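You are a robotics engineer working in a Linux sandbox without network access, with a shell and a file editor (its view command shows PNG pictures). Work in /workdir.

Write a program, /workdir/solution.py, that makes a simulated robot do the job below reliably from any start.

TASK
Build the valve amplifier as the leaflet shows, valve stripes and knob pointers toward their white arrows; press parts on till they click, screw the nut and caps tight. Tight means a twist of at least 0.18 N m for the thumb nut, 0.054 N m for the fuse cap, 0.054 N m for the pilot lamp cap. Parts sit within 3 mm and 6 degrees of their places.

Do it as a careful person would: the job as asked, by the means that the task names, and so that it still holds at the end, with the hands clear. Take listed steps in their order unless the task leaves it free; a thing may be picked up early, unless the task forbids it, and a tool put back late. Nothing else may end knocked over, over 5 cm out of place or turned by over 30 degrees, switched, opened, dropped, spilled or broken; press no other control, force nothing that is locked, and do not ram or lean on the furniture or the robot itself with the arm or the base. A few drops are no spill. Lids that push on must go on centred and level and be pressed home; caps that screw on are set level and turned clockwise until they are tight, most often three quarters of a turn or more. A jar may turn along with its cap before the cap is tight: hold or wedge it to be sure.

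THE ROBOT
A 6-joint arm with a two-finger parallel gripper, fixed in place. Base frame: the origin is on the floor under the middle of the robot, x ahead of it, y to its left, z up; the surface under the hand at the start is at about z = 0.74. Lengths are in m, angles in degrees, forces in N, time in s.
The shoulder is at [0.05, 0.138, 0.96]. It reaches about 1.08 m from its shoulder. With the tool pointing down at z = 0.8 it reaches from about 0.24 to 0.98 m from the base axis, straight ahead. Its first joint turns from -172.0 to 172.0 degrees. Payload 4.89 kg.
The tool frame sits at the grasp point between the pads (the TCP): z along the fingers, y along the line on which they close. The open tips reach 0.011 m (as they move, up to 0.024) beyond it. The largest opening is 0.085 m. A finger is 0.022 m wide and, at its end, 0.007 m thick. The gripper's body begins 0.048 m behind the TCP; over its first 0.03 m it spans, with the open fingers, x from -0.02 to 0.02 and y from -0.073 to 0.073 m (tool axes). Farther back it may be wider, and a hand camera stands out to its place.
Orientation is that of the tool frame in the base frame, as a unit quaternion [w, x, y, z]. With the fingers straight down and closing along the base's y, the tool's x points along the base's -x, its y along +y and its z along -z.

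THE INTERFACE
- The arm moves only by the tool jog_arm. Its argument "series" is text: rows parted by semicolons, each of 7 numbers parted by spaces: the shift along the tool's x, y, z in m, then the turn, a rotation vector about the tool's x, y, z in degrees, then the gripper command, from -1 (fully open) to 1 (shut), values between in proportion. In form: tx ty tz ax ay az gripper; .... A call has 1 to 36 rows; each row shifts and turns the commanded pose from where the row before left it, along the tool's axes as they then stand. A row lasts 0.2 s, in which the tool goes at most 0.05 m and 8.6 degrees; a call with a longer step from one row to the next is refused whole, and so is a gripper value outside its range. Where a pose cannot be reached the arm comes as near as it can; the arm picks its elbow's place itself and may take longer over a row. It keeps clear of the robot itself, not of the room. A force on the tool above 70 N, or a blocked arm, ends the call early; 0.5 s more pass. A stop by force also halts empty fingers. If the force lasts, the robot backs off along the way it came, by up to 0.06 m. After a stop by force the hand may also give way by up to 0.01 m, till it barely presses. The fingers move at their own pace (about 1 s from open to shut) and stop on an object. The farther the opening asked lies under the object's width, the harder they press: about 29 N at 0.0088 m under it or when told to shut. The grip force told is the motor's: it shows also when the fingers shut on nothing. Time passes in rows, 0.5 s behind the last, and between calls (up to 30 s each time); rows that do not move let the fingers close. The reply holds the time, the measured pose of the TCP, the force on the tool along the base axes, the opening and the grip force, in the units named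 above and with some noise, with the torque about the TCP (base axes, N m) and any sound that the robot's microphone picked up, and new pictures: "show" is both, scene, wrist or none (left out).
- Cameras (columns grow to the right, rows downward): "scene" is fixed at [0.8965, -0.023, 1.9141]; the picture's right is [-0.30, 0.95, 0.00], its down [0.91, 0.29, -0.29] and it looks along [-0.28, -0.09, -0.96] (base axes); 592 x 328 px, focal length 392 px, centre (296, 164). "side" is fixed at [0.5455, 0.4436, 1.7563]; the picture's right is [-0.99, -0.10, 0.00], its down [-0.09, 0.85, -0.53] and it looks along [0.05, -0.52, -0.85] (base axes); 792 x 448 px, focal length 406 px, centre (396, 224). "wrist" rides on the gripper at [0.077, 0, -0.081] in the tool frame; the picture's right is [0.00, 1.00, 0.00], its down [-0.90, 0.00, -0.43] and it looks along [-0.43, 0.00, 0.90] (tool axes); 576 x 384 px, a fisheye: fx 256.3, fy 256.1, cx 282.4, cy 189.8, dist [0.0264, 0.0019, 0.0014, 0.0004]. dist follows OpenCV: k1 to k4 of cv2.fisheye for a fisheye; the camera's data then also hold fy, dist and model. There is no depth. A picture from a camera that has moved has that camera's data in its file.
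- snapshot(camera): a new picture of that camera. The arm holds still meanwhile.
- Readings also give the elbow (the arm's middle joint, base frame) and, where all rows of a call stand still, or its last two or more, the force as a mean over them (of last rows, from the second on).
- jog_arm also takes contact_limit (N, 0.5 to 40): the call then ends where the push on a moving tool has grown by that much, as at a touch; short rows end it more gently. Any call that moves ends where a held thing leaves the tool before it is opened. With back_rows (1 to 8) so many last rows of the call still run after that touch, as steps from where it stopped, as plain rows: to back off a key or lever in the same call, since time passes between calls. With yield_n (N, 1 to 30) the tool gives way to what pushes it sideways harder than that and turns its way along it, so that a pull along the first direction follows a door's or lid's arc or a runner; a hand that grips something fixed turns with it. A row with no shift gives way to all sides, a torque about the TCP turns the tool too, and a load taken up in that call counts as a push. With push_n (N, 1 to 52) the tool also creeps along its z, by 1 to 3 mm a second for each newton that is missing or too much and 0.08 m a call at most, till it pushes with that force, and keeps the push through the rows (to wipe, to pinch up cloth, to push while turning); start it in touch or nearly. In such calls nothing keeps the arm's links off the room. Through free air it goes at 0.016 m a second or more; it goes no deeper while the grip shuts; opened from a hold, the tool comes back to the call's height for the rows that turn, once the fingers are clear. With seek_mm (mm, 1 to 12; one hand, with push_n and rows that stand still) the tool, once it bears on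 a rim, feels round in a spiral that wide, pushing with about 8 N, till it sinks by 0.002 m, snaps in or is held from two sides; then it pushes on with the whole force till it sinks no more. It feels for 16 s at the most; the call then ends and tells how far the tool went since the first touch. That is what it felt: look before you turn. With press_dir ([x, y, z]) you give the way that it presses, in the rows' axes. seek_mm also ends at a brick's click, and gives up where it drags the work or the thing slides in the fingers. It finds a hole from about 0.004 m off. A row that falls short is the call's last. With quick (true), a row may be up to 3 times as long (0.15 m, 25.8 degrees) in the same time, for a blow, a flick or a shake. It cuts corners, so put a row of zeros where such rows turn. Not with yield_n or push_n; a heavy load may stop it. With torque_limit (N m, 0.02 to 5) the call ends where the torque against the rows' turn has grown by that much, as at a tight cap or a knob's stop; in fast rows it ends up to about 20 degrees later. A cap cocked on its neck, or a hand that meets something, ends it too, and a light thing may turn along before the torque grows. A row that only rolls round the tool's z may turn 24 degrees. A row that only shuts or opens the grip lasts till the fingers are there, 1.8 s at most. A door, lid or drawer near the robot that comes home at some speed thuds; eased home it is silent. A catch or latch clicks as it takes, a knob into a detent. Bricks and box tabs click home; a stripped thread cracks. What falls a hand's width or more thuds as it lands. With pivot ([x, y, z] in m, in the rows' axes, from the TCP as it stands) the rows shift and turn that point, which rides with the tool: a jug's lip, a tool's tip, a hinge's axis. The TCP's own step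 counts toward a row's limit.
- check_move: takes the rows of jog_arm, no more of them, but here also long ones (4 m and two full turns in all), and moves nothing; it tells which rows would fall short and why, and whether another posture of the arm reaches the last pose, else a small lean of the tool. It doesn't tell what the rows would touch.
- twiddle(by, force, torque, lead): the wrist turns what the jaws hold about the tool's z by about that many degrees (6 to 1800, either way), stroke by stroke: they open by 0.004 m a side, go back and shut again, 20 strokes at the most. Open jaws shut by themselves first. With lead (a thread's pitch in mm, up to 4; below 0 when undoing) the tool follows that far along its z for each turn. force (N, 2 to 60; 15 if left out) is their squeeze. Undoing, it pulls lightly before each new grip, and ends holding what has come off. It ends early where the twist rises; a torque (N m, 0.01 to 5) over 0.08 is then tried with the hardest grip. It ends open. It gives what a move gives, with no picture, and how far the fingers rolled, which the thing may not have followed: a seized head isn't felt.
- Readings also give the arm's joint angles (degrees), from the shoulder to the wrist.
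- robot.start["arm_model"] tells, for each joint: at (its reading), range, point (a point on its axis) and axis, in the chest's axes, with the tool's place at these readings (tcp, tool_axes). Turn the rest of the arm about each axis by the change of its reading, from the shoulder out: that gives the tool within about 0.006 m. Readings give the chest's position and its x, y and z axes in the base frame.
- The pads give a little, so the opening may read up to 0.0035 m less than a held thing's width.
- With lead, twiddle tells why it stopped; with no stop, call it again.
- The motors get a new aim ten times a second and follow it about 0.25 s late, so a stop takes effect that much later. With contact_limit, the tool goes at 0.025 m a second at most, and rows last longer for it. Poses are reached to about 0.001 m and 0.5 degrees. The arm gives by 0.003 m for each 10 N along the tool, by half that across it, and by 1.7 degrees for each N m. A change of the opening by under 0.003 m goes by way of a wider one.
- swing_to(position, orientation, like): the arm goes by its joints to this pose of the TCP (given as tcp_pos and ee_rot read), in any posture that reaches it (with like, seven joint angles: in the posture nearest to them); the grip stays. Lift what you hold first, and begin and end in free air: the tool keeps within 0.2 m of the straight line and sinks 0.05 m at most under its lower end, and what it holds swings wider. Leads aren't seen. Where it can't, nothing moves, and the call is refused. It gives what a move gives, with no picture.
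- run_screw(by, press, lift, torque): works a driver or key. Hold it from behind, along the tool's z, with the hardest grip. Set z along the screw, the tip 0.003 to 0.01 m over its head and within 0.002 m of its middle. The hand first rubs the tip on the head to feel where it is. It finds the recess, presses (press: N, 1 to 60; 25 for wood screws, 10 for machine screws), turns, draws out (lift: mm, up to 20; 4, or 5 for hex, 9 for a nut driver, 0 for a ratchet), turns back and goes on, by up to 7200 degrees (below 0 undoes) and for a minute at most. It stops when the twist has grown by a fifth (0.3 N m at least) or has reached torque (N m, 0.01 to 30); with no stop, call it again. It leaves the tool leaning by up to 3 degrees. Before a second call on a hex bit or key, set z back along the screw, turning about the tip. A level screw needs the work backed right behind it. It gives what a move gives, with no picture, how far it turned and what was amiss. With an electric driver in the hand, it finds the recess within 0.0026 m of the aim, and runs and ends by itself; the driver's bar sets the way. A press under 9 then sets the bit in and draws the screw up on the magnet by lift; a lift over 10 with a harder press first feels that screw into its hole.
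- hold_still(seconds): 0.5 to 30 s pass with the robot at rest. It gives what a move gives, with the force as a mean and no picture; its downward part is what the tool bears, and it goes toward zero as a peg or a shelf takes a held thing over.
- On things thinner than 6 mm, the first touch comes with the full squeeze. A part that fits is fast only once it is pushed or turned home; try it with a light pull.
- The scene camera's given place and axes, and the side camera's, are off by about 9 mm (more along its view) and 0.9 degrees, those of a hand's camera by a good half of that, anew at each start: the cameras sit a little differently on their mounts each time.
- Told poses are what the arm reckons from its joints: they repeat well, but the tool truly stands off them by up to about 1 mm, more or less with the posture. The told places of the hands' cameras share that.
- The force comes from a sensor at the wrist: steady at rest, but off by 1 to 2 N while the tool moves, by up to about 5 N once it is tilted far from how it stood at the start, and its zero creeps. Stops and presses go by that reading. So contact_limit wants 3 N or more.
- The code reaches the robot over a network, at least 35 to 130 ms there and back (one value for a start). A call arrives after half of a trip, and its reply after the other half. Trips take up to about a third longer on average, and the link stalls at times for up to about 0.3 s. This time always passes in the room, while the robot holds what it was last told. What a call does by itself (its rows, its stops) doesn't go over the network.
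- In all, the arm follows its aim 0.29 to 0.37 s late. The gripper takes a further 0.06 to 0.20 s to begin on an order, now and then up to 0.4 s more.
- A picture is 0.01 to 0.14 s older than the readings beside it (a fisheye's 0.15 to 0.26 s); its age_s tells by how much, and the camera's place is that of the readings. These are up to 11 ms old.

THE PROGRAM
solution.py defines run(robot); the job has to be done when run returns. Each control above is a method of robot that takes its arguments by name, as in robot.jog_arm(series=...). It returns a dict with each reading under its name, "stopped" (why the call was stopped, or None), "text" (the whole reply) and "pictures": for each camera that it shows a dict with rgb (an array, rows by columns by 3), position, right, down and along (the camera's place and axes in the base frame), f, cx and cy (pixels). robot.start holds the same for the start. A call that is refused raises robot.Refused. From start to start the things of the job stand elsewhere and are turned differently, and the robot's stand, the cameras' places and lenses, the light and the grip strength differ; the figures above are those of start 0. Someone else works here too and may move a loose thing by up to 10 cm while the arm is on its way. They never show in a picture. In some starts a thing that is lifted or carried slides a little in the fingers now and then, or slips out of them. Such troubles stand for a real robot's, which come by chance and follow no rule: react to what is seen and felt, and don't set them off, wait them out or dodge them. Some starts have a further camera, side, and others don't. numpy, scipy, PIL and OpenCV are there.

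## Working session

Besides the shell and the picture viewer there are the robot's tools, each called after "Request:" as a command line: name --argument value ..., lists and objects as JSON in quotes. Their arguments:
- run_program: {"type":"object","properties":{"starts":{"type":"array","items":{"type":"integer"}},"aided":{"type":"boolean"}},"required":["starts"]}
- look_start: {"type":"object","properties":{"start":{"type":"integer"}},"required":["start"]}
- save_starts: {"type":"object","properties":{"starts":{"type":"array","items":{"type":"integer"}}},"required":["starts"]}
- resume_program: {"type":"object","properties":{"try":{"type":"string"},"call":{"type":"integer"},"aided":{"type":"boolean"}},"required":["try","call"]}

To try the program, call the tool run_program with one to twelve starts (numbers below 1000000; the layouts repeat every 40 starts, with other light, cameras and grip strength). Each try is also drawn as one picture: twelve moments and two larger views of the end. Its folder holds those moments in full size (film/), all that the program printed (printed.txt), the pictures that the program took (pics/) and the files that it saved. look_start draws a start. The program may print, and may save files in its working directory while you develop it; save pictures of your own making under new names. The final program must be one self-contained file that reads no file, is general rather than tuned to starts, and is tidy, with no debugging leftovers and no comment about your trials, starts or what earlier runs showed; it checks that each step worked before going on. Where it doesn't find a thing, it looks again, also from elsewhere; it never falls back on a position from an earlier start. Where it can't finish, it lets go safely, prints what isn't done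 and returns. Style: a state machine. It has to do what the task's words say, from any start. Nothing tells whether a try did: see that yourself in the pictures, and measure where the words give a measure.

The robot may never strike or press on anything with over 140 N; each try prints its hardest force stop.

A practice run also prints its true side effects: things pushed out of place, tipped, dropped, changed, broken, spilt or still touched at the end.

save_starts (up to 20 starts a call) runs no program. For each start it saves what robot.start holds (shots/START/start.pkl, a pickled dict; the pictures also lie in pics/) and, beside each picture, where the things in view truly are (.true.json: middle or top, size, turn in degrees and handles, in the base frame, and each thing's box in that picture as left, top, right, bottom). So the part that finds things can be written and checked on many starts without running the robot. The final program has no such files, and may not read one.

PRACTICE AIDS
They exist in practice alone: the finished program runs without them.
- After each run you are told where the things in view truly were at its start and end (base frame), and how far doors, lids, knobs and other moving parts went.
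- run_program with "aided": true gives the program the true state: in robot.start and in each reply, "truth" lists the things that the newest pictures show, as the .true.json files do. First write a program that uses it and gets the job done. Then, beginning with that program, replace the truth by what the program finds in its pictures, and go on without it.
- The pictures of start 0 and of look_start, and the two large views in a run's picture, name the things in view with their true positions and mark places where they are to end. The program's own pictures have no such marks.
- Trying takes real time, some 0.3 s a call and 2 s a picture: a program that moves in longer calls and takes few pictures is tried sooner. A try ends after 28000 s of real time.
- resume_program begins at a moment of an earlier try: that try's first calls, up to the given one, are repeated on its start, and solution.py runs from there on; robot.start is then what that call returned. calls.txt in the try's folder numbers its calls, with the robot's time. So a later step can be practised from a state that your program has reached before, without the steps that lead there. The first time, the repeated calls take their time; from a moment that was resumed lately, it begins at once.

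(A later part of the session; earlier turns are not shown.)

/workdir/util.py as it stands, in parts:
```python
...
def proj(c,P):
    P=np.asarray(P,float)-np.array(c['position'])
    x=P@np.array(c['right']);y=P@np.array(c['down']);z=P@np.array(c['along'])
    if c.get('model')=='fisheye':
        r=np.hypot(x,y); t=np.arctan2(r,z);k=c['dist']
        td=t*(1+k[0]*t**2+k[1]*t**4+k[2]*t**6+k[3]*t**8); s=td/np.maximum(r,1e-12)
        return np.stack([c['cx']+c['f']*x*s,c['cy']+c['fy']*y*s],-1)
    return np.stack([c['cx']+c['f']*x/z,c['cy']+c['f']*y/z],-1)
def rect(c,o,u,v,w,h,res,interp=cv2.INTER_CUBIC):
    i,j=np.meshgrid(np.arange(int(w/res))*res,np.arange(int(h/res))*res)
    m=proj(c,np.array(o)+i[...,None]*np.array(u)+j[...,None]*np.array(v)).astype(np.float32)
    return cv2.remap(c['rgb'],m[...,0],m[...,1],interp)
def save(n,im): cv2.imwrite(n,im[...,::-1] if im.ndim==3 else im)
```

```bash
cd /workdir; cut -c1-170 runs/005_start0/printed.txt; python3 -c "
from util import *
L=pickle.load(open('runs/005_start0/log.pkl','rb'))
for t,r in L: print(t,[x['name'][:9] for x in r['truth']][-5:], len(r['truth']), r['pictures']['wrist']['age_s'])
ims=[r['pictures']['wrist']['rgb'] for t,r in L]
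save('v/a.png',np.vstack([np.hstack(ims[k*3:k*3+3]) for k in range(4)]))
save('v/b.png',np.vstack([np.hstack(ims[11+k*3:11+k*3+3]) for k in range(3)]))
"
```

```text
[{'name': 'amplifier chassis', 'centre': [0.706, -0.184, 0.793], 'size': [0.32, 0.2, 0.106], 'yaw': -91.0, 'tilt': 0, 'foot_top_z': [0.74, 0.846]}, {'name': 'ring transfo
go [ 0.66  -0.184  1.   ] err [0.1 0.1 0.6] [0. 0. 0.] None [-29.4, 19.2, 0.0, 88.4, 107.6, 90.0, -29.4]
[0.6601, -0.1838, 0.9998] [0.0, 0.0, 1.0, 0.0]
[0.6602, -0.1838, 0.9998] [0.0, 0.0, 1.0, 0.0]
[0.6602, -0.1838, 0.9998] [0.0, 0.0, 1.0, 0.0]
go [ 0.674 -0.184  0.979] err [ 0.2  0.  -0.1] [0. 0. 0.] None [-28.7, 21.9, 0.0, 88.0, 109.9, 90.0, -28.8]
go [ 0.7572 -0.184   0.9349] err [0.2 0.3 0.5] [ 0.09 -0.18  0.14] None [-22.3, 50.1, 0.0, 45.5, 72.5, 99.3, -20.4]
go [ 0.7578 -0.184   0.8751] err [-0.4  0.  -0.5] [-0.22  0.29 -0.05] None [-22.4, 52.4, 0.0, 50.2, 78.9, 99.2, -20.4]
go [ 0.7029 -0.1894  0.925 ] err [ 0.  -0.3  0.1] [ 0.2   0.11 -0.  ] None [-28.0, 28.2, 0.0, 87.1, 115.7, 90.1, -88.0]
go [ 0.6973 -0.169   0.924 ] err [-0.   0.3  0.5] [-0.02  0.08  0.13] None [-24.4, 24.8, 0.0, 95.5, 128.5, 95.8, -144.7]
go [ 0.6883 -0.2146  0.93  ] err [ 0.1 -0.2  0. ] [-0.14 -0.13 -0.38] None [-34.3, 26.7, 0.0, 89.0, 114.8, 79.8, -94.8]
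go [ 0.7262 -0.2189  0.919 ] err [ 0.1  0.2 -0.1] [ 0.2   0.12 -0.11] None [-32.4, 41.3, 0.0, 63.8, 87.1, 81.0, 26.1]
go [ 0.7091 -0.1786  0.925 ] err [-0.3 -0.9 -0.1] [-0.21  0.14  0.51] None [-27.0, 28.7, 0.0, 86.4, 115.3, 89.8, 93.5]
go [ 0.6887 -0.1855  0.924 ] err [0.4 0.1 0.4] [ 0.05 -0.12 -0.29] None [-30.4, 23.2, 0.0, 97.8, 129.0, 84.2, 144.7]
go [ 0.706  -0.1545  0.9219] err [ 0.   0.8 -0.4] [-0.32  0.1   0.11] None [-21.7, 27.4, 0.0, 90.7, 122.0, 99.1, 68.1]
go [ 0.717 -0.184  0.889] err [ 0.  -0.3  0.1] [ 0.    0.34 -0.23] None [-26.9, 32.2, 0.0, 86.4, 118.3, 90.2, -27.1]
taken
[{'name': 'amplifier chassis', 'centre': [0.706, -0.184, 0.793], 'size': [0.32, 0.2, 0.106], 'yaw': -91.0, 'tilt': 0, 'foot_top_z': [0.74, 0.846]}, {'name': 'ring transfo
go [0.6 0.  1. ] err [-0.1  0.5 -0.3] [ 0.   -0.23  0.46] None [-14.3, 7.6, 0.0, 103.3, 111.1, 89.9, -13.9]
go [0.5338 0.17   0.915 ] err [-0.5 -0.1 -0.1] [-0.11 -0.11  0.  ] None [4.2, 8.4, 0.0, 116.4, 124.9, 89.9, 4.2]
go [0.5935 0.17   0.8935] err [ 0.1 -0.6 -0.4] [ 0.25  0.07 -0.06] None [3.3, 28.8, 0.0, 88.2, 92.0, 88.8, 2.9]
go [0.4792 0.17   0.8913] err [-0.1 -0.2  0.5] [-0.22  0.29  0.05] None [6.1, 1.2, 0.0, 142.1, 167.9, 92.4, 5.6]
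go [0.551  0.1454 0.915 ] err [-0.4  0.   0.5] [ 0.09  0.07 -0.21] None [1.4, 9.5, 0.0, 114.9, 124.5, 90.1, -68.8]
go [0.5827 0.1569 0.915 ] err [ 0.7  0.2 -1. ] [-0.33  0.09  0.27] None [2.6, 14.1, 0.0, 109.4, 123.4, 90.3, -147.0]
go [0.5334 0.0968 0.9049] err [ 0.4  0.4 -0.3] [ 0.01 -0.36 -0.22] None [-15.1, 3.7, 0.0, 127.0, 132.5, 69.8, -85.0]
go [0.5252 0.17   0.933 ] err [-0.4  0.2  0.2] [0.11 0.23 0.11] None [4.4, 6.0, 0.0, 115.9, 121.7, 90.1, 4.6]
go [0.56   0.1962 0.915 ] err [-0.1 -0.2 -0.4] [ 0.   -0.16  0.  ] None [7.0, 12.8, 0.0, 111.0, 123.8, 90.1, 97.0]
[{'name': 'amplifier chassis', 'centre': [0.706, -0.184, 0.793], 'size': [0.32, 0.2, 0.106], 'yaw': -91.0, 'tilt': 0, 'foot_top_z': [0.74, 0.846]}, {'name': 'ring transfo
go [ 0.6 -0.1  1. ] err [0.  0.2 0.3] [ 0.   -0.34 -0.23] None [-24.6, 8.7, 0.0, 101.9, 110.9, 89.9, -24.8]
go [ 0.5253 -0.275   0.84  ] err [-1.3 -0.1 -0.4] [-0.23  0.23  0.34] None [-45.0, 20.1, 0.0, 114.8, 134.6, 90.0, -44.7]
go [ 0.5638 -0.275   0.8336] err [0.4 0.3 0.2] [ 0.32 -0.04 -0.4 ] None [-35.9, 33.8, 0.0, 91.2, 104.6, 104.7, -33.6]
go [ 0.4723 -0.275   0.8423] err [0.4 1.1 0. ] [ 0.19 -0.18  0.31] None [-60.4, 12.5, 0.0, 136.6, 162.4, 68.4, -57.4]
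lampcap [{'name': 'amplifier chassis', 'centre': [0.706, -0.184, 0.793], 'size': [0.32, 0.2, 0.106], 'yaw': -91.0, 'tilt': 0, 'foot_top_z': [0.74, 0.846]}, {'name': 'ring
go [ 0.6503 -0.39    0.84  ] err [-0.2  0.1 -0.5] [0.   0.34 0.11] None [-44.3, 38.5, 0.0, 83.9, 122.3, 90.3, -44.2]
go [ 0.6888 -0.39    0.8336] err [-0.1 -0.3 -0.3] [ 0.05 -0.4  -0.22] None [-37.5, 55.0, 0.0, 52.3, 87.3, 104.7, -35.0]
go [ 0.5973 -0.39    0.8423] err [-0.1  0.5  1. ] [ 0.09  0.18 -0.14] None [-55.0, 29.7, 0.0, 108.4, 153.0, 69.9, -52.4]
nut [{'name': 'amplifier chassis', 'centre': [0.706, -0.184, 0.793], 'size': [0.32, 0.2, 0.106], 'yaw': -91.0, 'tilt': 0, 'foot_top_z': [0.74, 0.846]}, {'name': 'ring tra
go [ 0.6503 -0.49    0.84  ] err [ 0.3  0.8 -0.4] [-0.23 -0.23 -0.11] None [-49.8, 45.7, 0.0, 70.9, 116.6, 89.7, -49.9]
go [ 0.6888 -0.49    0.8336] err [ 0.3 -1.  -0.4] [0.06 0.18 0.25] None [-42.6, 65.8, 0.0, 31.5, 78.2, 106.8, -39.5]
go [ 0.5973 -0.49    0.8423] err [-0.6 -0.5  0. ] [ 0.17  0.18 -0.27] None [-60.2, 36.5, 0.0, 95.5, 145.0, 68.8, -58.0]
fusecap [{'name': 'amplifier chassis', 'centre': [0.706, -0.184, 0.793], 'size': [0.32, 0.2, 0.106], 'yaw': -91.0, 'tilt': 0, 'foot_top_z': [0.74, 0.846]}, {'name': 'ring
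go [ 0.5463 -0.537   0.84  ] err [-0.4  0.5 -0.6] [-0.23  0.11  0.23] None [-58.5, 40.5, 0.0, 80.4, 120.7, 90.0, -58.3]
go [ 0.5848 -0.537   0.8336] err [0.3 0.5 0.9] [ 0.02 -0.18 -0.11] None [-49.9, 54.5, 0.0, 54.0, 92.0, 108.8, -47.2]
go [ 0.4933 -0.537   0.8423] err [-0.1 -0.8 -0.8] [-0.02  0.04 -0.11] None [-70.6, 33.3, 0.0, 100.1, 142.2, 66.6, -68.9]
red [{'name': 'amplifier chassis', 'centre': [0.706, -0.184, 0.793], 'size': [0.32, 0.2, 0.106], 'yaw': -91.0, 'tilt': 0, 'foot_top_z': [0.74, 0.846]}, {'name': 'ring tra
go [ 0.4383 -0.564   0.84  ] err [0.  0.5 0.7] [ 0.11 -0.11  0.23] None [-67.6, 35.0, 0.0, 90.1, 125.2, 89.9, -67.3]
go [ 0.4768 -0.564   0.8336] err [ 0.3  1.1 -0.5] [-0.09 -0.18 -0.14] None [-57.5, 46.3, 0.0, 70.5, 102.7, 110.7, -55.0]
go [ 0.3853 -0.564   0.8423] err [ 0.1 -0.6  0. ] [0.07 0.29 0.34] None [-81.1, 29.9, 0.0, 104.4, 138.5, 65.7, -79.8]
cream [{'name': 'amplifier chassis', 'centre': [0.706, -0.184, 0.793], 'size': [0.32, 0.2, 0.106], 'yaw': -91.0, 'tilt': 0, 'foot_top_z': [0.74, 0.846]}, {'name': 'ring t
go [ 0.6263 -0.61    0.84  ] err [0.  2.  0.5] [ 0.23 -0.23 -0.11] None [-56.3, 54.7, 0.0, 53.7, 108.7, 89.9, -56.4]
go [ 0.6648 -0.61    0.8336] err [-7.2 -0.2  1.4] [-0.09 -4.85 -0.14] None [-50.3, 79.5, 0.0, 3.5, 69.8, 105.4, -48.7]
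go [ 0.5733 -0.61    0.8423] err [-0.2 -0.1 -0.2] [ 0.11  0.18 -0.02] None [-66.5, 44.8, 0.0, 79.0, 134.4, 67.4, -64.4]
black [{'name': 'amplifier chassis', 'centre': [0.706, -0.184, 0.793], 'size': [0.32, 0.2, 0.106], 'yaw': -91.0, 'tilt': 0, 'foot_top_z': [0.74, 0.846]}, {'name': 'ring t
go [ 0.7533 -0.608   0.84  ] err [-2.4  1.4 -0. ] [ 0.11 -0.57 -0.11] None [-49.8, 79.7, 0.0, 3.6, 83.8, 89.6, -49.9]
go [ 0.7918 -0.608   0.8336] err [-41.4   2.2   6.5] [  0.25 -25.11  -0.06] None [-49.6, 80.0, 0.0, 3.0, 83.2, 90.0, -49.7]
go [ 0.7003 -0.608   0.8423] err [-0.4  0.2 -0.3] [ 0.2   0.04 -0.16] None [-57.9, 55.0, 0.0, 60.2, 129.2, 69.3, -55.5]
cap [{'name': 'amplifier chassis', 'centre': [0.706, -0.184, 0.793], 'size': [0.32, 0.2, 0.106], 'yaw': -91.0, 'tilt': 0, 'foot_top_z': [0.74, 0.846]}, {'name': 'ring tra
go [ 0.7333 -0.429   0.84  ] err [0.8 0.6 0.6] [-0.34  0.    0.11] None [-42.2, 50.1, 0.0, 62.4, 112.2, 89.8, -42.1]
go [ 0.7718 -0.429   0.8336] err [-3.   0.7  1.2] [ 0.22 -1.68  0.05] None [-36.4, 80.1, 0.0, 1.7, 62.8, 103.8, -34.1]
go [ 0.6803 -0.429   0.8423] err [-0.4 -0.7 -0.5] [0.14 0.18 0.09] None [-51.1, 39.0, 0.0, 92.0, 147.2, 71.0, -48.2]
trafo [{'name': 'amplifier chassis', 'centre': [0.706, -0.184, 0.793], 'size': [0.32, 0.2, 0.106], 'yaw': -91.0, 'tilt': 0, 'foot_top_z': [0.74, 0.846]}, {'name': 'ring t
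79.27758693695068
chassis ['can capac', 'can capac', 'red knob', 'cream kno', 'cream kno'] 16 0.245
chassis ['can capac', 'can capac', 'red knob', 'cream kno', 'cream kno'] 16 0.232
chassis ['can capac', 'can capac', 'red knob', 'cream kno', 'cream kno'] 16 0.23
chassis ['can capac', 'can capac', 'red knob', 'cream kno', 'cream kno'] 16 0.226
chassis ['can capac', 'red knob', 'cream kno', 'cream kno', 'black kno'] 16 0.246
chassis ['can capac', 'can capac', 'red knob', 'cream kno', 'cream kno'] 16 0.252
chassis ['can capac', 'can capac', 'red knob', 'cream kno', 'cream kno'] 16 0.236
chassis ['can capac', 'can capac', 'red knob', 'cream kno', 'cream kno'] 16 0.255
chassis ['can capac', 'can capac', 'red knob', 'cream kno', 'cream kno'] 16 0.252
chassis ['can capac', 'red knob', 'cream kno', 'cream kno', 'black kno'] 16 0.227
chassis ['can capac', 'red knob', 'cream kno', 'cream kno', 'black kno'] 16 0.245
rack ['can capac', 'can capac', 'red knob', 'cream kno', 'cream kno'] 16 0.246
rack ['can capac', 'can capac', 'red knob', 'cream kno', 'cream kno'] 16 0.233
rack ['can capac', 'can capac', 'red knob', 'cream kno', 'cream kno'] 16 0.229
rack ['can capac', 'can capac', 'red knob', 'cream kno', 'cream kno'] 16 0.248
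rack ['can capac', 'can capac', 'red knob', 'cream kno', 'cream kno'] 16 0.234
rack ['can capac', 'can capac', 'red knob', 'cream kno', 'cream kno'] 16 0.229
rack ['can capac', 'can capac', 'red knob', 'cream kno', 'cream kno'] 16 0.225
rack ['can capac', 'can capac', 'red knob', 'cream kno', 'cream kno'] 16 0.253
lampcap ['can capac', 'red knob', 'cream kno', 'cream kno', 'black kno'] 16 0.241
lampcap ['can capac', 'red knob', 'cream kno', 'cream kno', 'black kno'] 16 0.229
lampcap ['can capac', 'red knob', 'cream kno', 'cream kno', 'black kno'] 16 0.225
nut ['can capac', 'red knob', 'cream kno', 'cream kno', 'black kno'] 16 0.246
nut ['can capac', 'red knob', 'cream kno', 'cream kno', 'black kno'] 16 0.226
nut ['can capac', 'red knob', 'cream kno', 'cream kno', 'black kno'] 16 0.246
fusecap ['can capac', 'red knob', 'cream kno', 'cream kno', 'black kno'] 16 0.243
fusecap ['can capac', 'red knob', 'cream kno', 'cream kno', 'black kno'] 16 0.24
fusecap ['can capac', 'red knob', 'cream kno', 'cream kno', 'black kno'] 16 0.227
red ['can capac', 'red knob', 'cream kno', 'cream kno', 'black kno'] 16 0.244
red ['can capac', 'red knob', 'cream kno', 'cream kno', 'black kno'] 16 0.232
red ['can capac', 'red knob', 'cream kno', 'cream kno', 'black kno'] 16 0.238
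cream ['can capac', 'red knob', 'cream kno', 'cream kno', 'black kno'] 16 0.236
cream ['can capac', 'red knob', 'cream kno', 'cream kno', 'black kno'] 16 0.233
cream ['can capac', 'red knob', 'cream kno', 'cream kno', 'black kno'] 16 0.253
black ['can capac', 'red knob', 'cream kno', 'cream kno', 'black kno'] 16 0.239
black ['can capac', 'red knob', 'cream kno', 'cream kno', 'black kno'] 16 0.254
black ['can capac', 'red knob', 'cream kno', 'cream kno', 'black kno'] 16 0.25
cap ['can capac', 'red knob', 'cream kno', 'cream kno', 'black kno'] 16 0.223
cap ['can capac', 'red knob', 'cream kno', 'cream kno', 'black kno'] 16 0.238
cap ['can capac', 'red knob', 'cream kno', 'cream kno', 'black kno'] 16 0.229
trafo ['can capac', 'red knob', 'cream kno', 'cream kno', 'black kno'] 16 0.25
trafo ['can capac', 'red knob', 'cream kno', 'cream kno', 'black kno'] 16 0.254
trafo ['can capac', 'red knob', 'cream kno', 'cream kno', 'black kno'] 16 0.226
```

View /workdir/v/a.png

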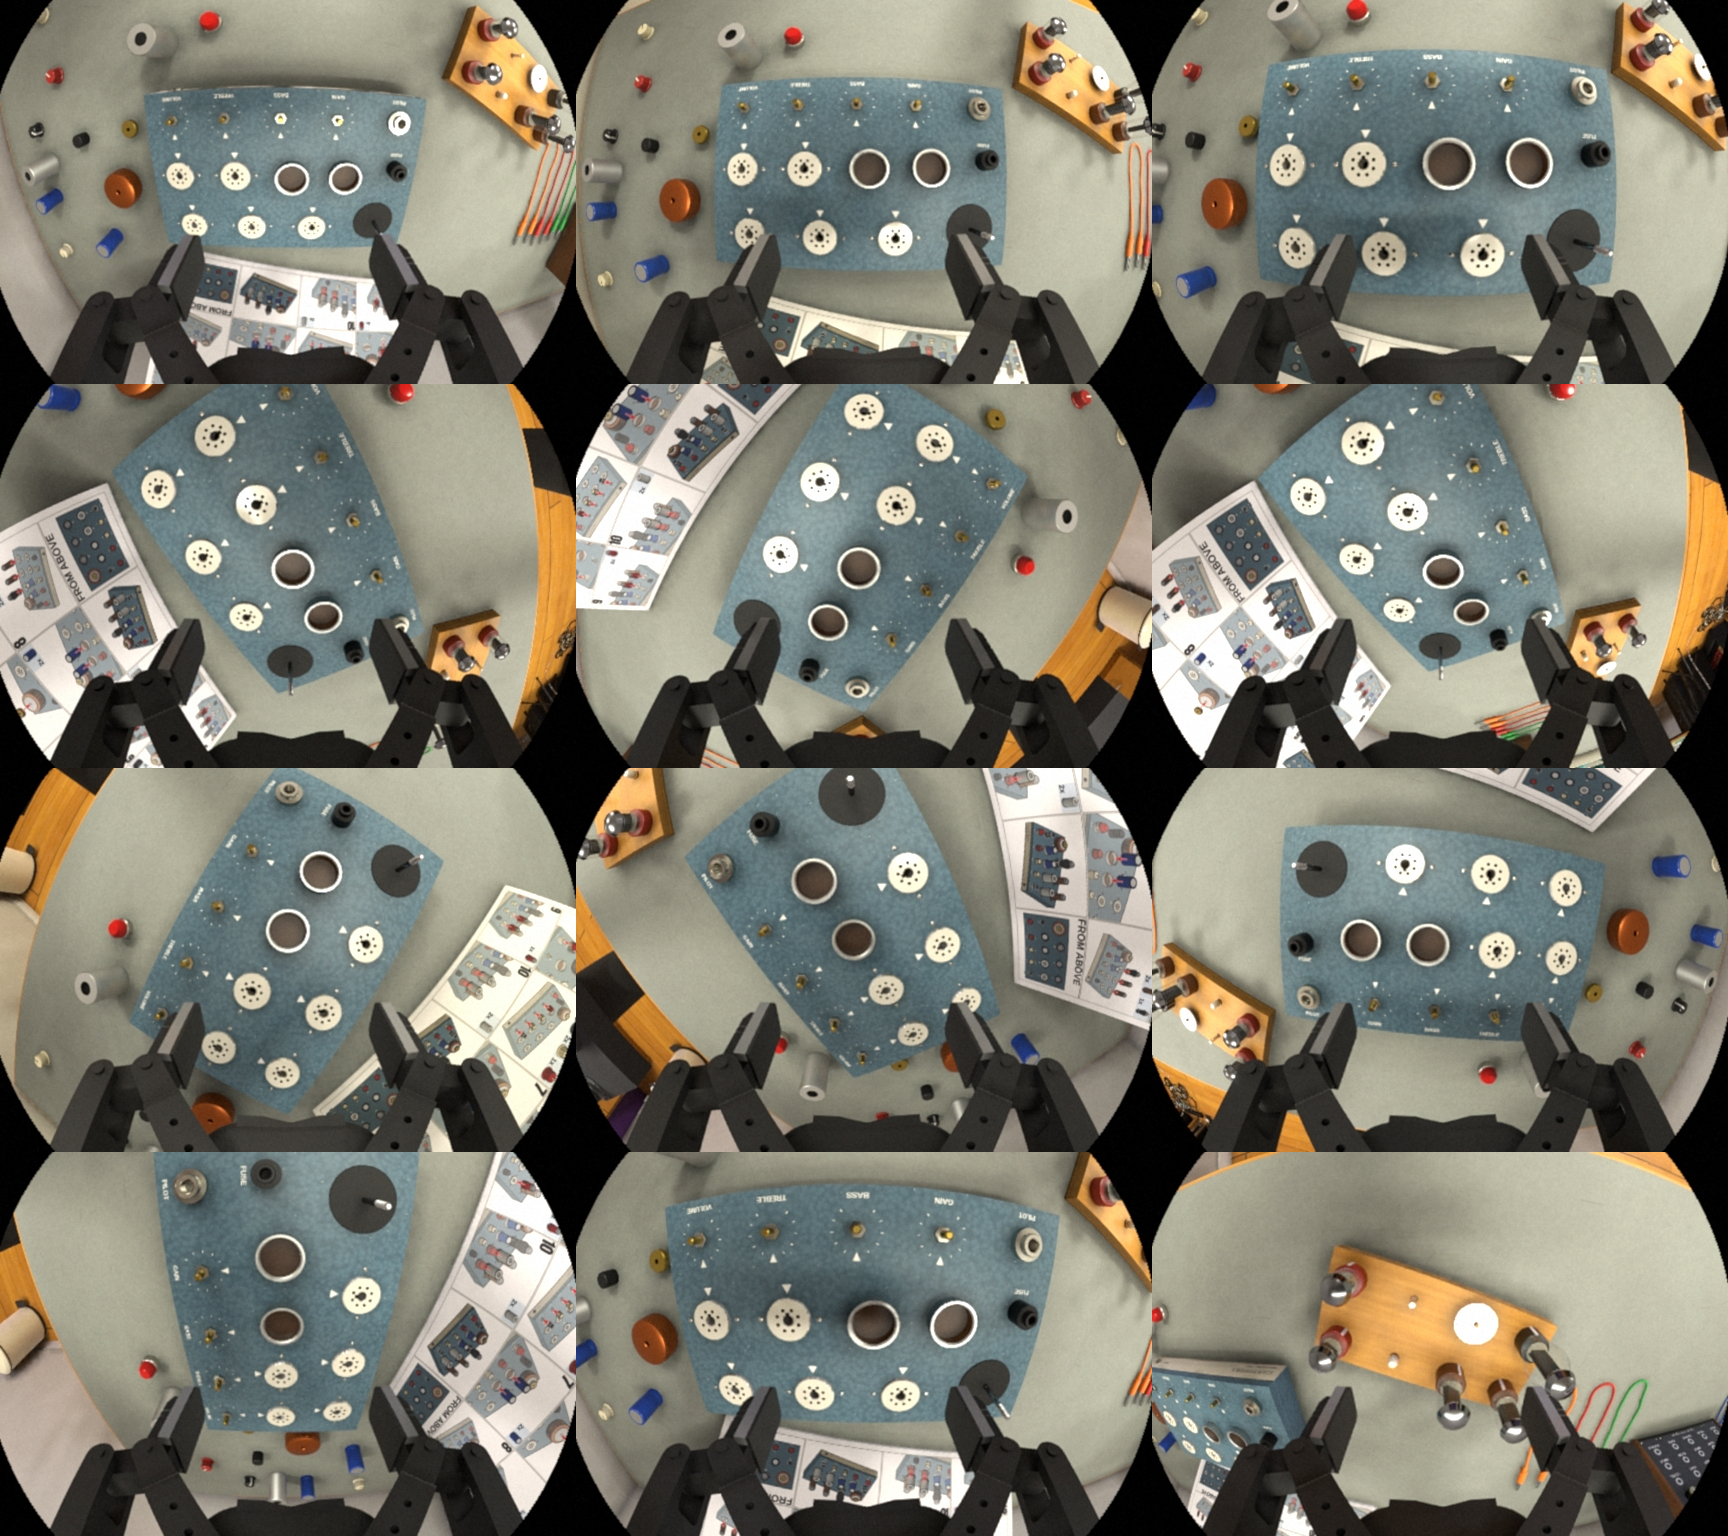

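```bash
cd /workdir; python3 -c "
from util import *
L=pickle.load(open('runs/005_start0/log.pkl','rb'))
ims=[r['pictures']['wrist']['rgb'] for t,r in L]
def z(im,b,s): return cv2.resize(im[b[1]:b[3],b[0]:b[2]],None,fx=s,fy=s,interpolation=cv2.INTER_CUBIC)
save('v/b.png',np.vstack([np.hstack([z(ims[i],(120,40,450,330),2.6) for i in r]) for r in [(11,13),(14,15)]]))
T=[z(ims[i],(222,130,342,250),2.4) for i in range(19,43)]
save('v/c.png',np.vstack([np.hstack(T[k*6:k*6+6]) for k in range(4)]))
for i in range(40):
    d=json.load(open(f'shots/{i}/pics/000_scene.true.json'))
    print(i,sorted([round(np.hypot(*t['centre'][:2]),2).item() for t in d['things']])[-4:],sorted([round(np.hypot(*t['centre'][:2]),2).item() for t in d['things']])[:2], round(np.hypot(*d['things'][0]['centre'][:2]),2))
"
```

```text
0 [0.91, 0.97, 0.97, 1.09] [0.51, 0.57] 0.73
1 [0.87, 0.9, 0.93, 1.1] [0.67, 0.67] 0.72
2 [0.86, 0.87, 0.95, 1.02] [0.53, 0.71] 0.71
3 [0.82, 0.83, 0.9, 0.92] [0.58, 0.58] 0.68
4 [0.78, 0.78, 0.86, 0.88] [0.41, 0.46] 0.69
5 [0.86, 0.91, 0.95, 1.08] [0.59, 0.62] 0.78
6 [0.87, 0.91, 0.95, 1.02] [0.52, 0.52] 0.59
7 [0.7, 0.71, 0.77, 0.78] [0.53, 0.53] 0.55
8 [0.87, 0.91, 0.95, 1.03] [0.69, 0.71] 0.79
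9 [0.77, 0.77, 0.83, 0.86] [0.56, 0.56] 0.58
10 [0.93, 1.0, 1.03, 1.11] [0.68, 0.7] 0.68
11 [0.76, 0.91, 1.01, 1.08] [0.49, 0.53] 0.7
12 [0.85, 0.88, 0.93, 1.02] [0.6, 0.62] 0.6
13 [0.87, 0.91, 0.99, 1.01] [0.65, 0.65] 0.83
14 [0.85, 0.85, 0.92, 0.97] [0.58, 0.69] 0.69
15 [0.86, 0.9, 0.95, 0.96] [0.59, 0.61] 0.64
16 [0.8, 0.82, 0.84, 0.91] [0.5, 0.64] 0.69
17 [0.81, 0.83, 0.92, 0.97] [0.45, 0.47] 0.52
18 [0.82, 0.87, 0.95, 0.99] [0.57, 0.69] 0.57
19 [0.79, 0.79, 0.79, 0.89] [0.54, 0.59] 0.54
20 [0.85, 0.91, 0.93, 1.01] [0.6, 0.66] 0.73
21 [0.79, 0.82, 0.9, 0.96] [0.55, 0.64] 0.64
22 [0.81, 0.84, 0.88, 0.94] [0.49, 0.5] 0.54
23 [0.77, 0.82, 0.92, 1.03] [0.51, 0.54] 0.64
24 [0.93, 0.98, 0.98, 1.05] [0.58, 0.59] 0.62
25 [0.83, 0.87, 0.94, 1.01] [0.43, 0.67] 0.67
26 [0.79, 0.83, 0.87, 0.97] [0.58, 0.58] 0.73
27 [0.89, 0.9, 0.91, 0.93] [0.53, 0.63] 0.71
28 [0.87, 0.96, 1.07, 1.09] [0.6, 0.7] 0.8
29 [0.96, 0.97, 1.01, 1.07] [0.59, 0.59] 0.76
30 [0.73, 0.82, 0.95, 1.01] [0.52, 0.53] 0.63
31 [0.72, 0.79, 0.91, 1.01] [0.41, 0.45] 0.59
32 [0.72, 0.73, 0.8, 0.88] [0.44, 0.45] 0.63
33 [0.79, 0.79, 0.85, 1.03] [0.48, 0.54] 0.54
34 [0.89, 0.94, 0.97, 1.05] [0.58, 0.59] 0.72
35 [0.73, 0.73, 0.79, 0.83] [0.52, 0.56] 0.72
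36 [0.83, 0.91, 0.93, 0.99] [0.67, 0.68] 0.78
37 [0.83, 0.85, 0.92, 0.94] [0.41, 0.43] 0.65
38 [0.8, 0.81, 0.89, 0.94] [0.39, 0.57] 0.62
39 [0.8, 0.82, 0.82, 0.93] [0.54, 0.57] 0.69
```

View /workdir/v/b.png

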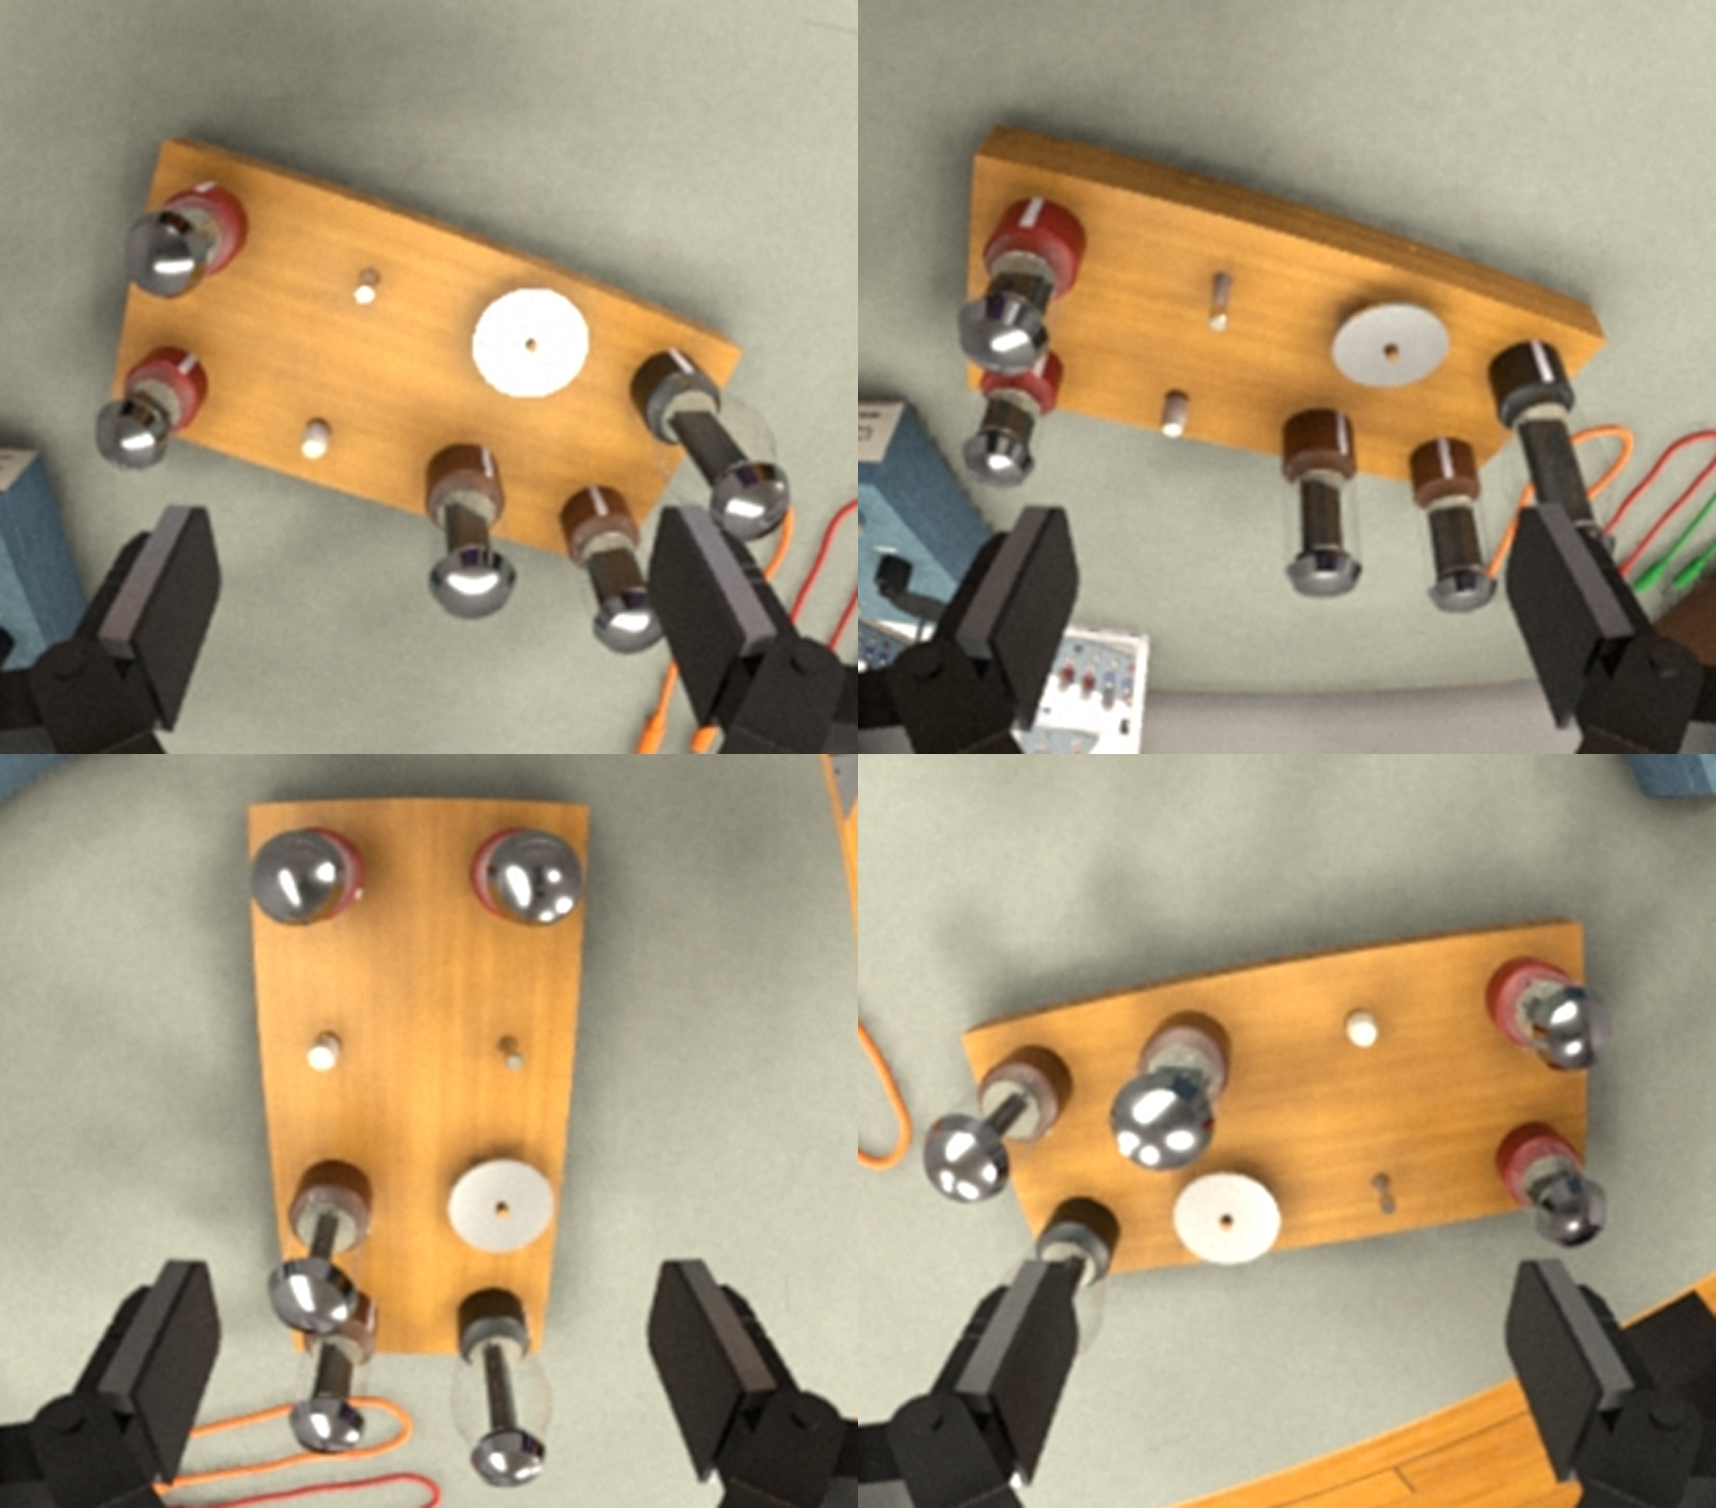

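View /workdir/v/c.png

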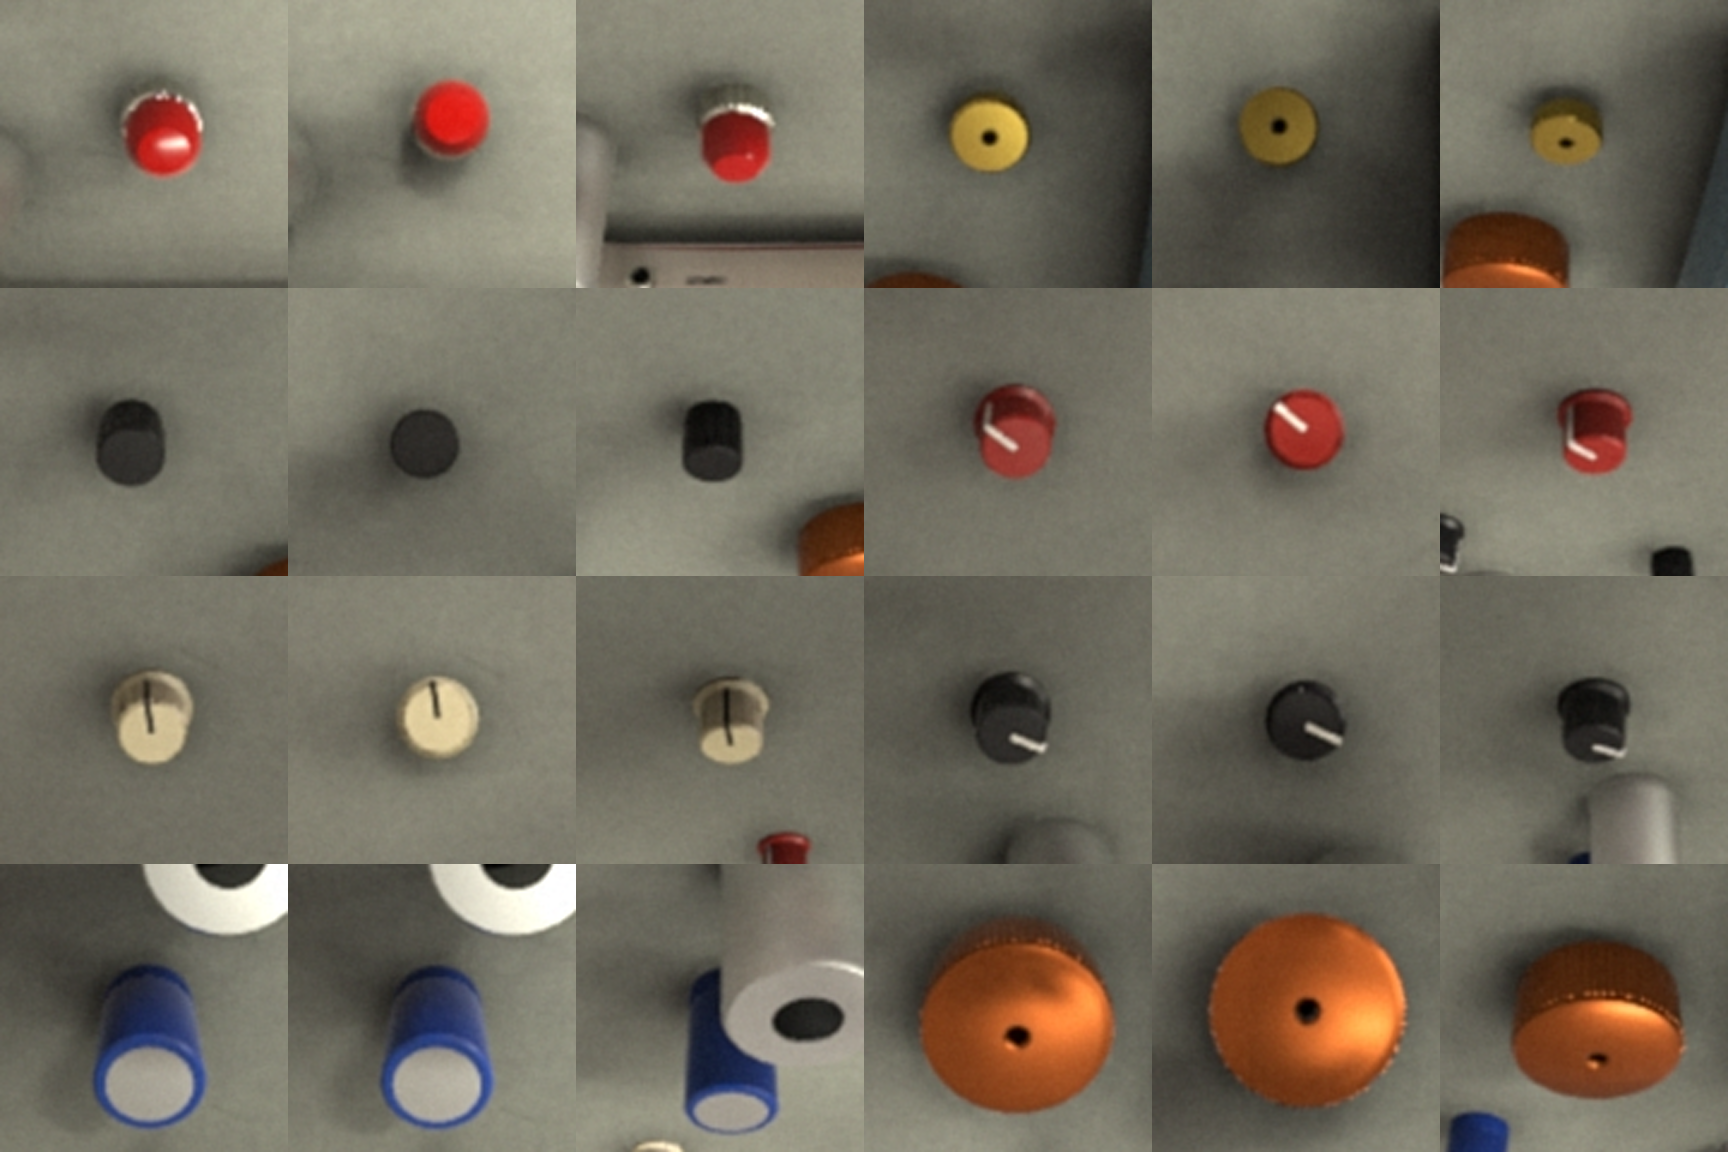

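```bash
cd /workdir; python3 -c "
from util import *
L=pickle.load(open('runs/005_start0/log.pkl','rb'))
a=np.radians(-91);ex=np.array([np.cos(a),np.sin(a),0]);ey=np.array([-np.sin(a),np.cos(a),0])
c=np.array([0.706,-0.184,0.79])
T=[rect(L[i][1]['pictures']['wrist'],c-ex*0.17+ey*0.11,ex,-ey,0.34,0.22,0.0004) for i in (1,2,10,8)]
save('v/a.png',np.vstack([np.hstack(T[:2]),np.hstack(T[2:])]))
from scipy.spatial.transform import Rotation as Rot
for t,r in L[:14]:
    w=r['pictures']['wrist'];q=r['ee_rot'];R=Rot.from_quat([q[1],q[2],q[3],q[0]])
    print(np.round(R.inv().apply(w['position']-r['tcp_pos']),4),[np.round(R.inv().apply(w[k]),4) for k in('right','down','along')])
"
```

```text
Traceback (most recent call last):
  File "<string>", line 10, in <module>
    w=r['pictures']['wrist'];q=r['ee_rot'];R=Rot.from_quat([q[1],q[2],q[3],q[0]])
                               ~^^^^^^^^^^
KeyError: 'ee_rot'
```

View /workdir/v/a.png

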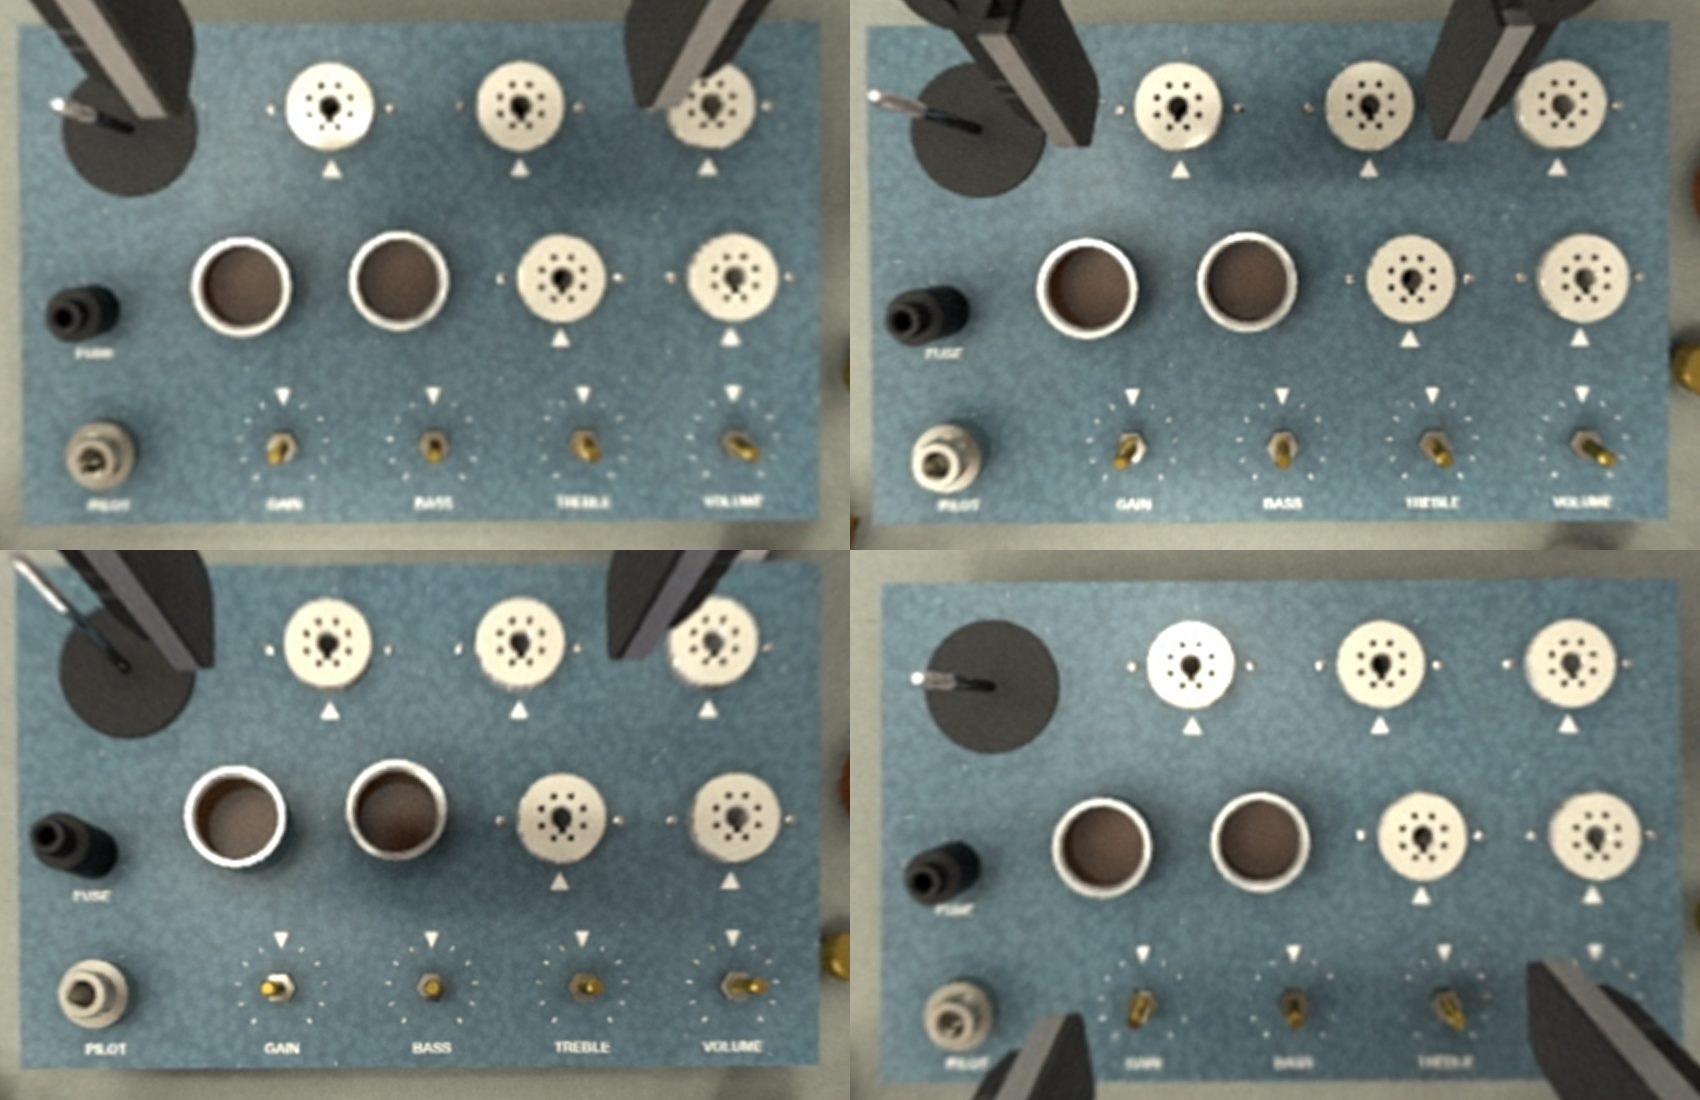

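```bash
cd /workdir; cat > cal0.py <<'E'
from util import *
from scipy.optimize import least_squares
from scipy.spatial.transform import Rotation as Rot
def corr(c,d,intr=None):
    c=dict(c); M=np.array([c['right'],c['down'],c['along']]).T
    U,_,Vt=np.linalg.svd(M);M=U@Vt
    c['position']=np.array(c['position'])+M@d[:3]; M=M@Rot.from_rotvec(d[3:6]).as_matrix()
    c['right'],c['down'],c['along']=M.T
    if intr is not None:
        c['f']+=intr[0];c['fy']+=intr[0];c['cx']+=intr[1];c['cy']+=intr[2]
    return c
AR=np.array([(-.035,.041),(.04,.041),(.115,.041),(.056,-.027),(.124,-.027),(-.055,-.05),(.005,-.05),(.065,-.05),(.125,-.05)])
def frame(x,y,a): return np.array([x,y,0]),np.array([np.cos(a),np.sin(a),0]),np.array([-np.sin(a),np.cos(a),0])
def blob(c,P,ex,ey,half=0.007):
    res=0.0002
    im=rect(c,P-ex*half-ey*half,ex,ey,2*half,2*half,res,cv2.INTER_LINEAR).astype(float)[...,0]
    if np.percentile(im,3)<25: return None
    bg=np.median(im); pk=im.max()
    if pk-bg<50: return None
    n,lab,st,ce=cv2.connectedComponentsWithStats((im>bg+0.5*(pk-bg)).astype(np.uint8))
    best=None
    for i in range(1,n):
        x,y,w,h,ar=st[i]
        if x==0 or y==0 or x+w>=im.shape[1] or y+h>=im.shape[0] or not 8<ar*0.04<45: continue
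        best=i
    if best is None: return None
    m=cv2.dilate((lab==best).astype(np.uint8),np.ones((9,9)))>0
    w=np.clip(im-bg-0.2*(pk-bg),0,None)*m
    j,i=np.mgrid[:im.shape[0],:im.shape[1]]
    return proj(c,P+ex*((w*i).sum()/w.sum()*res-half)+ey*((w*j).sum()/w.sum()*res-half))
if __name__=='__main__':
  L=pickle.load(open('runs/005_start0/log.pkl','rb'))
  C=[r['pictures']['wrist'] for t,r in L if t=='chassis']
  o,ex,ey=frame(0.706,-0.184,np.radians(-91))
  P=o+AR[:,:1]*ex+AR[:,1:]*ey+[0,0,0.79]; d=np.zeros(6)
  for it in range(3):
    obs=[(k,j,blob(corr(c,d),P[j],ex,ey,0.008 if it==0 else 0.006)) for k,c in enumerate(C) for j in range(9)]
    obs=[o_ for o_ in obs if o_[2] is not None]
    for useI in (1,0):
      def f(x):
        cs=[corr(c,x[:6],x[6:9]*useI) for c in C];Q=x[9:].reshape(9,3)
        return np.concatenate([proj(cs[k],Q[j])-uv for k,j,uv in obs])
      s=least_squares(f,np.r_[d,0,0,0,P.ravel()],loss='soft_l1',f_scale=0.3,x_scale='jac')
      print(len(obs),np.median(abs(s.fun)),s.fun.std(),np.round(s.x[:3]*1e3,2),np.round(np.degrees(s.x[3:6]),3),np.round(s.x[6:9],2))
    d=s.x[:6];P=s.x[9:].reshape(9,3)
  print(np.round(np.c_[(P-o)@ex,(P-o)@ey,P[:,2]]*1e3,2))
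  r=s.fun.reshape(-1,2)
  for k in range(len(C)): print(k,np.round(r[[o_[0]==k for o_ in obs]].mean(0),2),np.round(r[[o_[0]==k for o_ in obs]].std(0),2))
  print(L[0][1].keys())
  np.save('d0.npy',d)
E
python3 cal0.py
```

```text
61 0.10171516340528797 0.16080214044696078 [-2.78  0.79 -7.34] [ 0.046  0.597 -0.267] [3.49 1.83 1.63]
61 0.10725279684804434 0.16729713274610325 [-3.08  0.77 -6.49] [ 0.365  0.25  -0.214] [  -0.54 -155.69   25.86]
97 0.11344341900975508 0.18344780547761577 [-2.43  1.15 -6.8 ] [-0.025  0.543 -0.13 ] [3.91 2.03 2.38]
97 0.12240432453599226 0.19193761645935192 [-2.7   1.13 -5.8 ] [ 0.457  0.145 -0.091] [ -47179.17  -26960.77 -118558.32]
97 0.11156801160045404 0.18331522642479134 [-2.43  1.15 -6.8 ] [-0.024  0.544 -0.131] [3.9  2.03 2.37]
97 0.12284641394469276 0.19181656737312747 [-2.7   1.13 -5.8 ] [ 0.458  0.145 -0.091] [  8570.24  -5042.43 -16516.93]
[[-35.63  40.78 797.22]
 [ 39.06  41.31 797.27]
 [113.67  41.84 797.32]
 [ 55.5  -26.3  797.2 ]
 [123.11 -25.81 797.35]
 [-54.84 -48.21 797.29]
 [  4.85 -47.74 797.21]
 [ 64.56 -47.29 797.25]
 [124.21 -46.82 797.33]]
0 [-0.07 -0.13] [0.06 0.04]
1 [0.36 0.14] [0.06 0.06]
2 [ 0.15 -0.22] [0.06 0.11]
3 [-0.17  0.3 ] [0.08 0.08]
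4 [ 0.04 -0.23] [0.11 0.06]
5 [-0.08 -0.4 ] [0.05 0.09]
6 [-0.03 -0.  ] [0.1  0.07]
7 [-0.09  0.08] [0.14 0.09]
8 [-0.1   0.18] [0.08 0.09]
9 [0.06 0.04] [0.04 0.04]
10 [-0.01  0.13] [0.09 0.08]
dict_keys(['stopped', 'text', 'taken', 'truth', 'pictures'])
```

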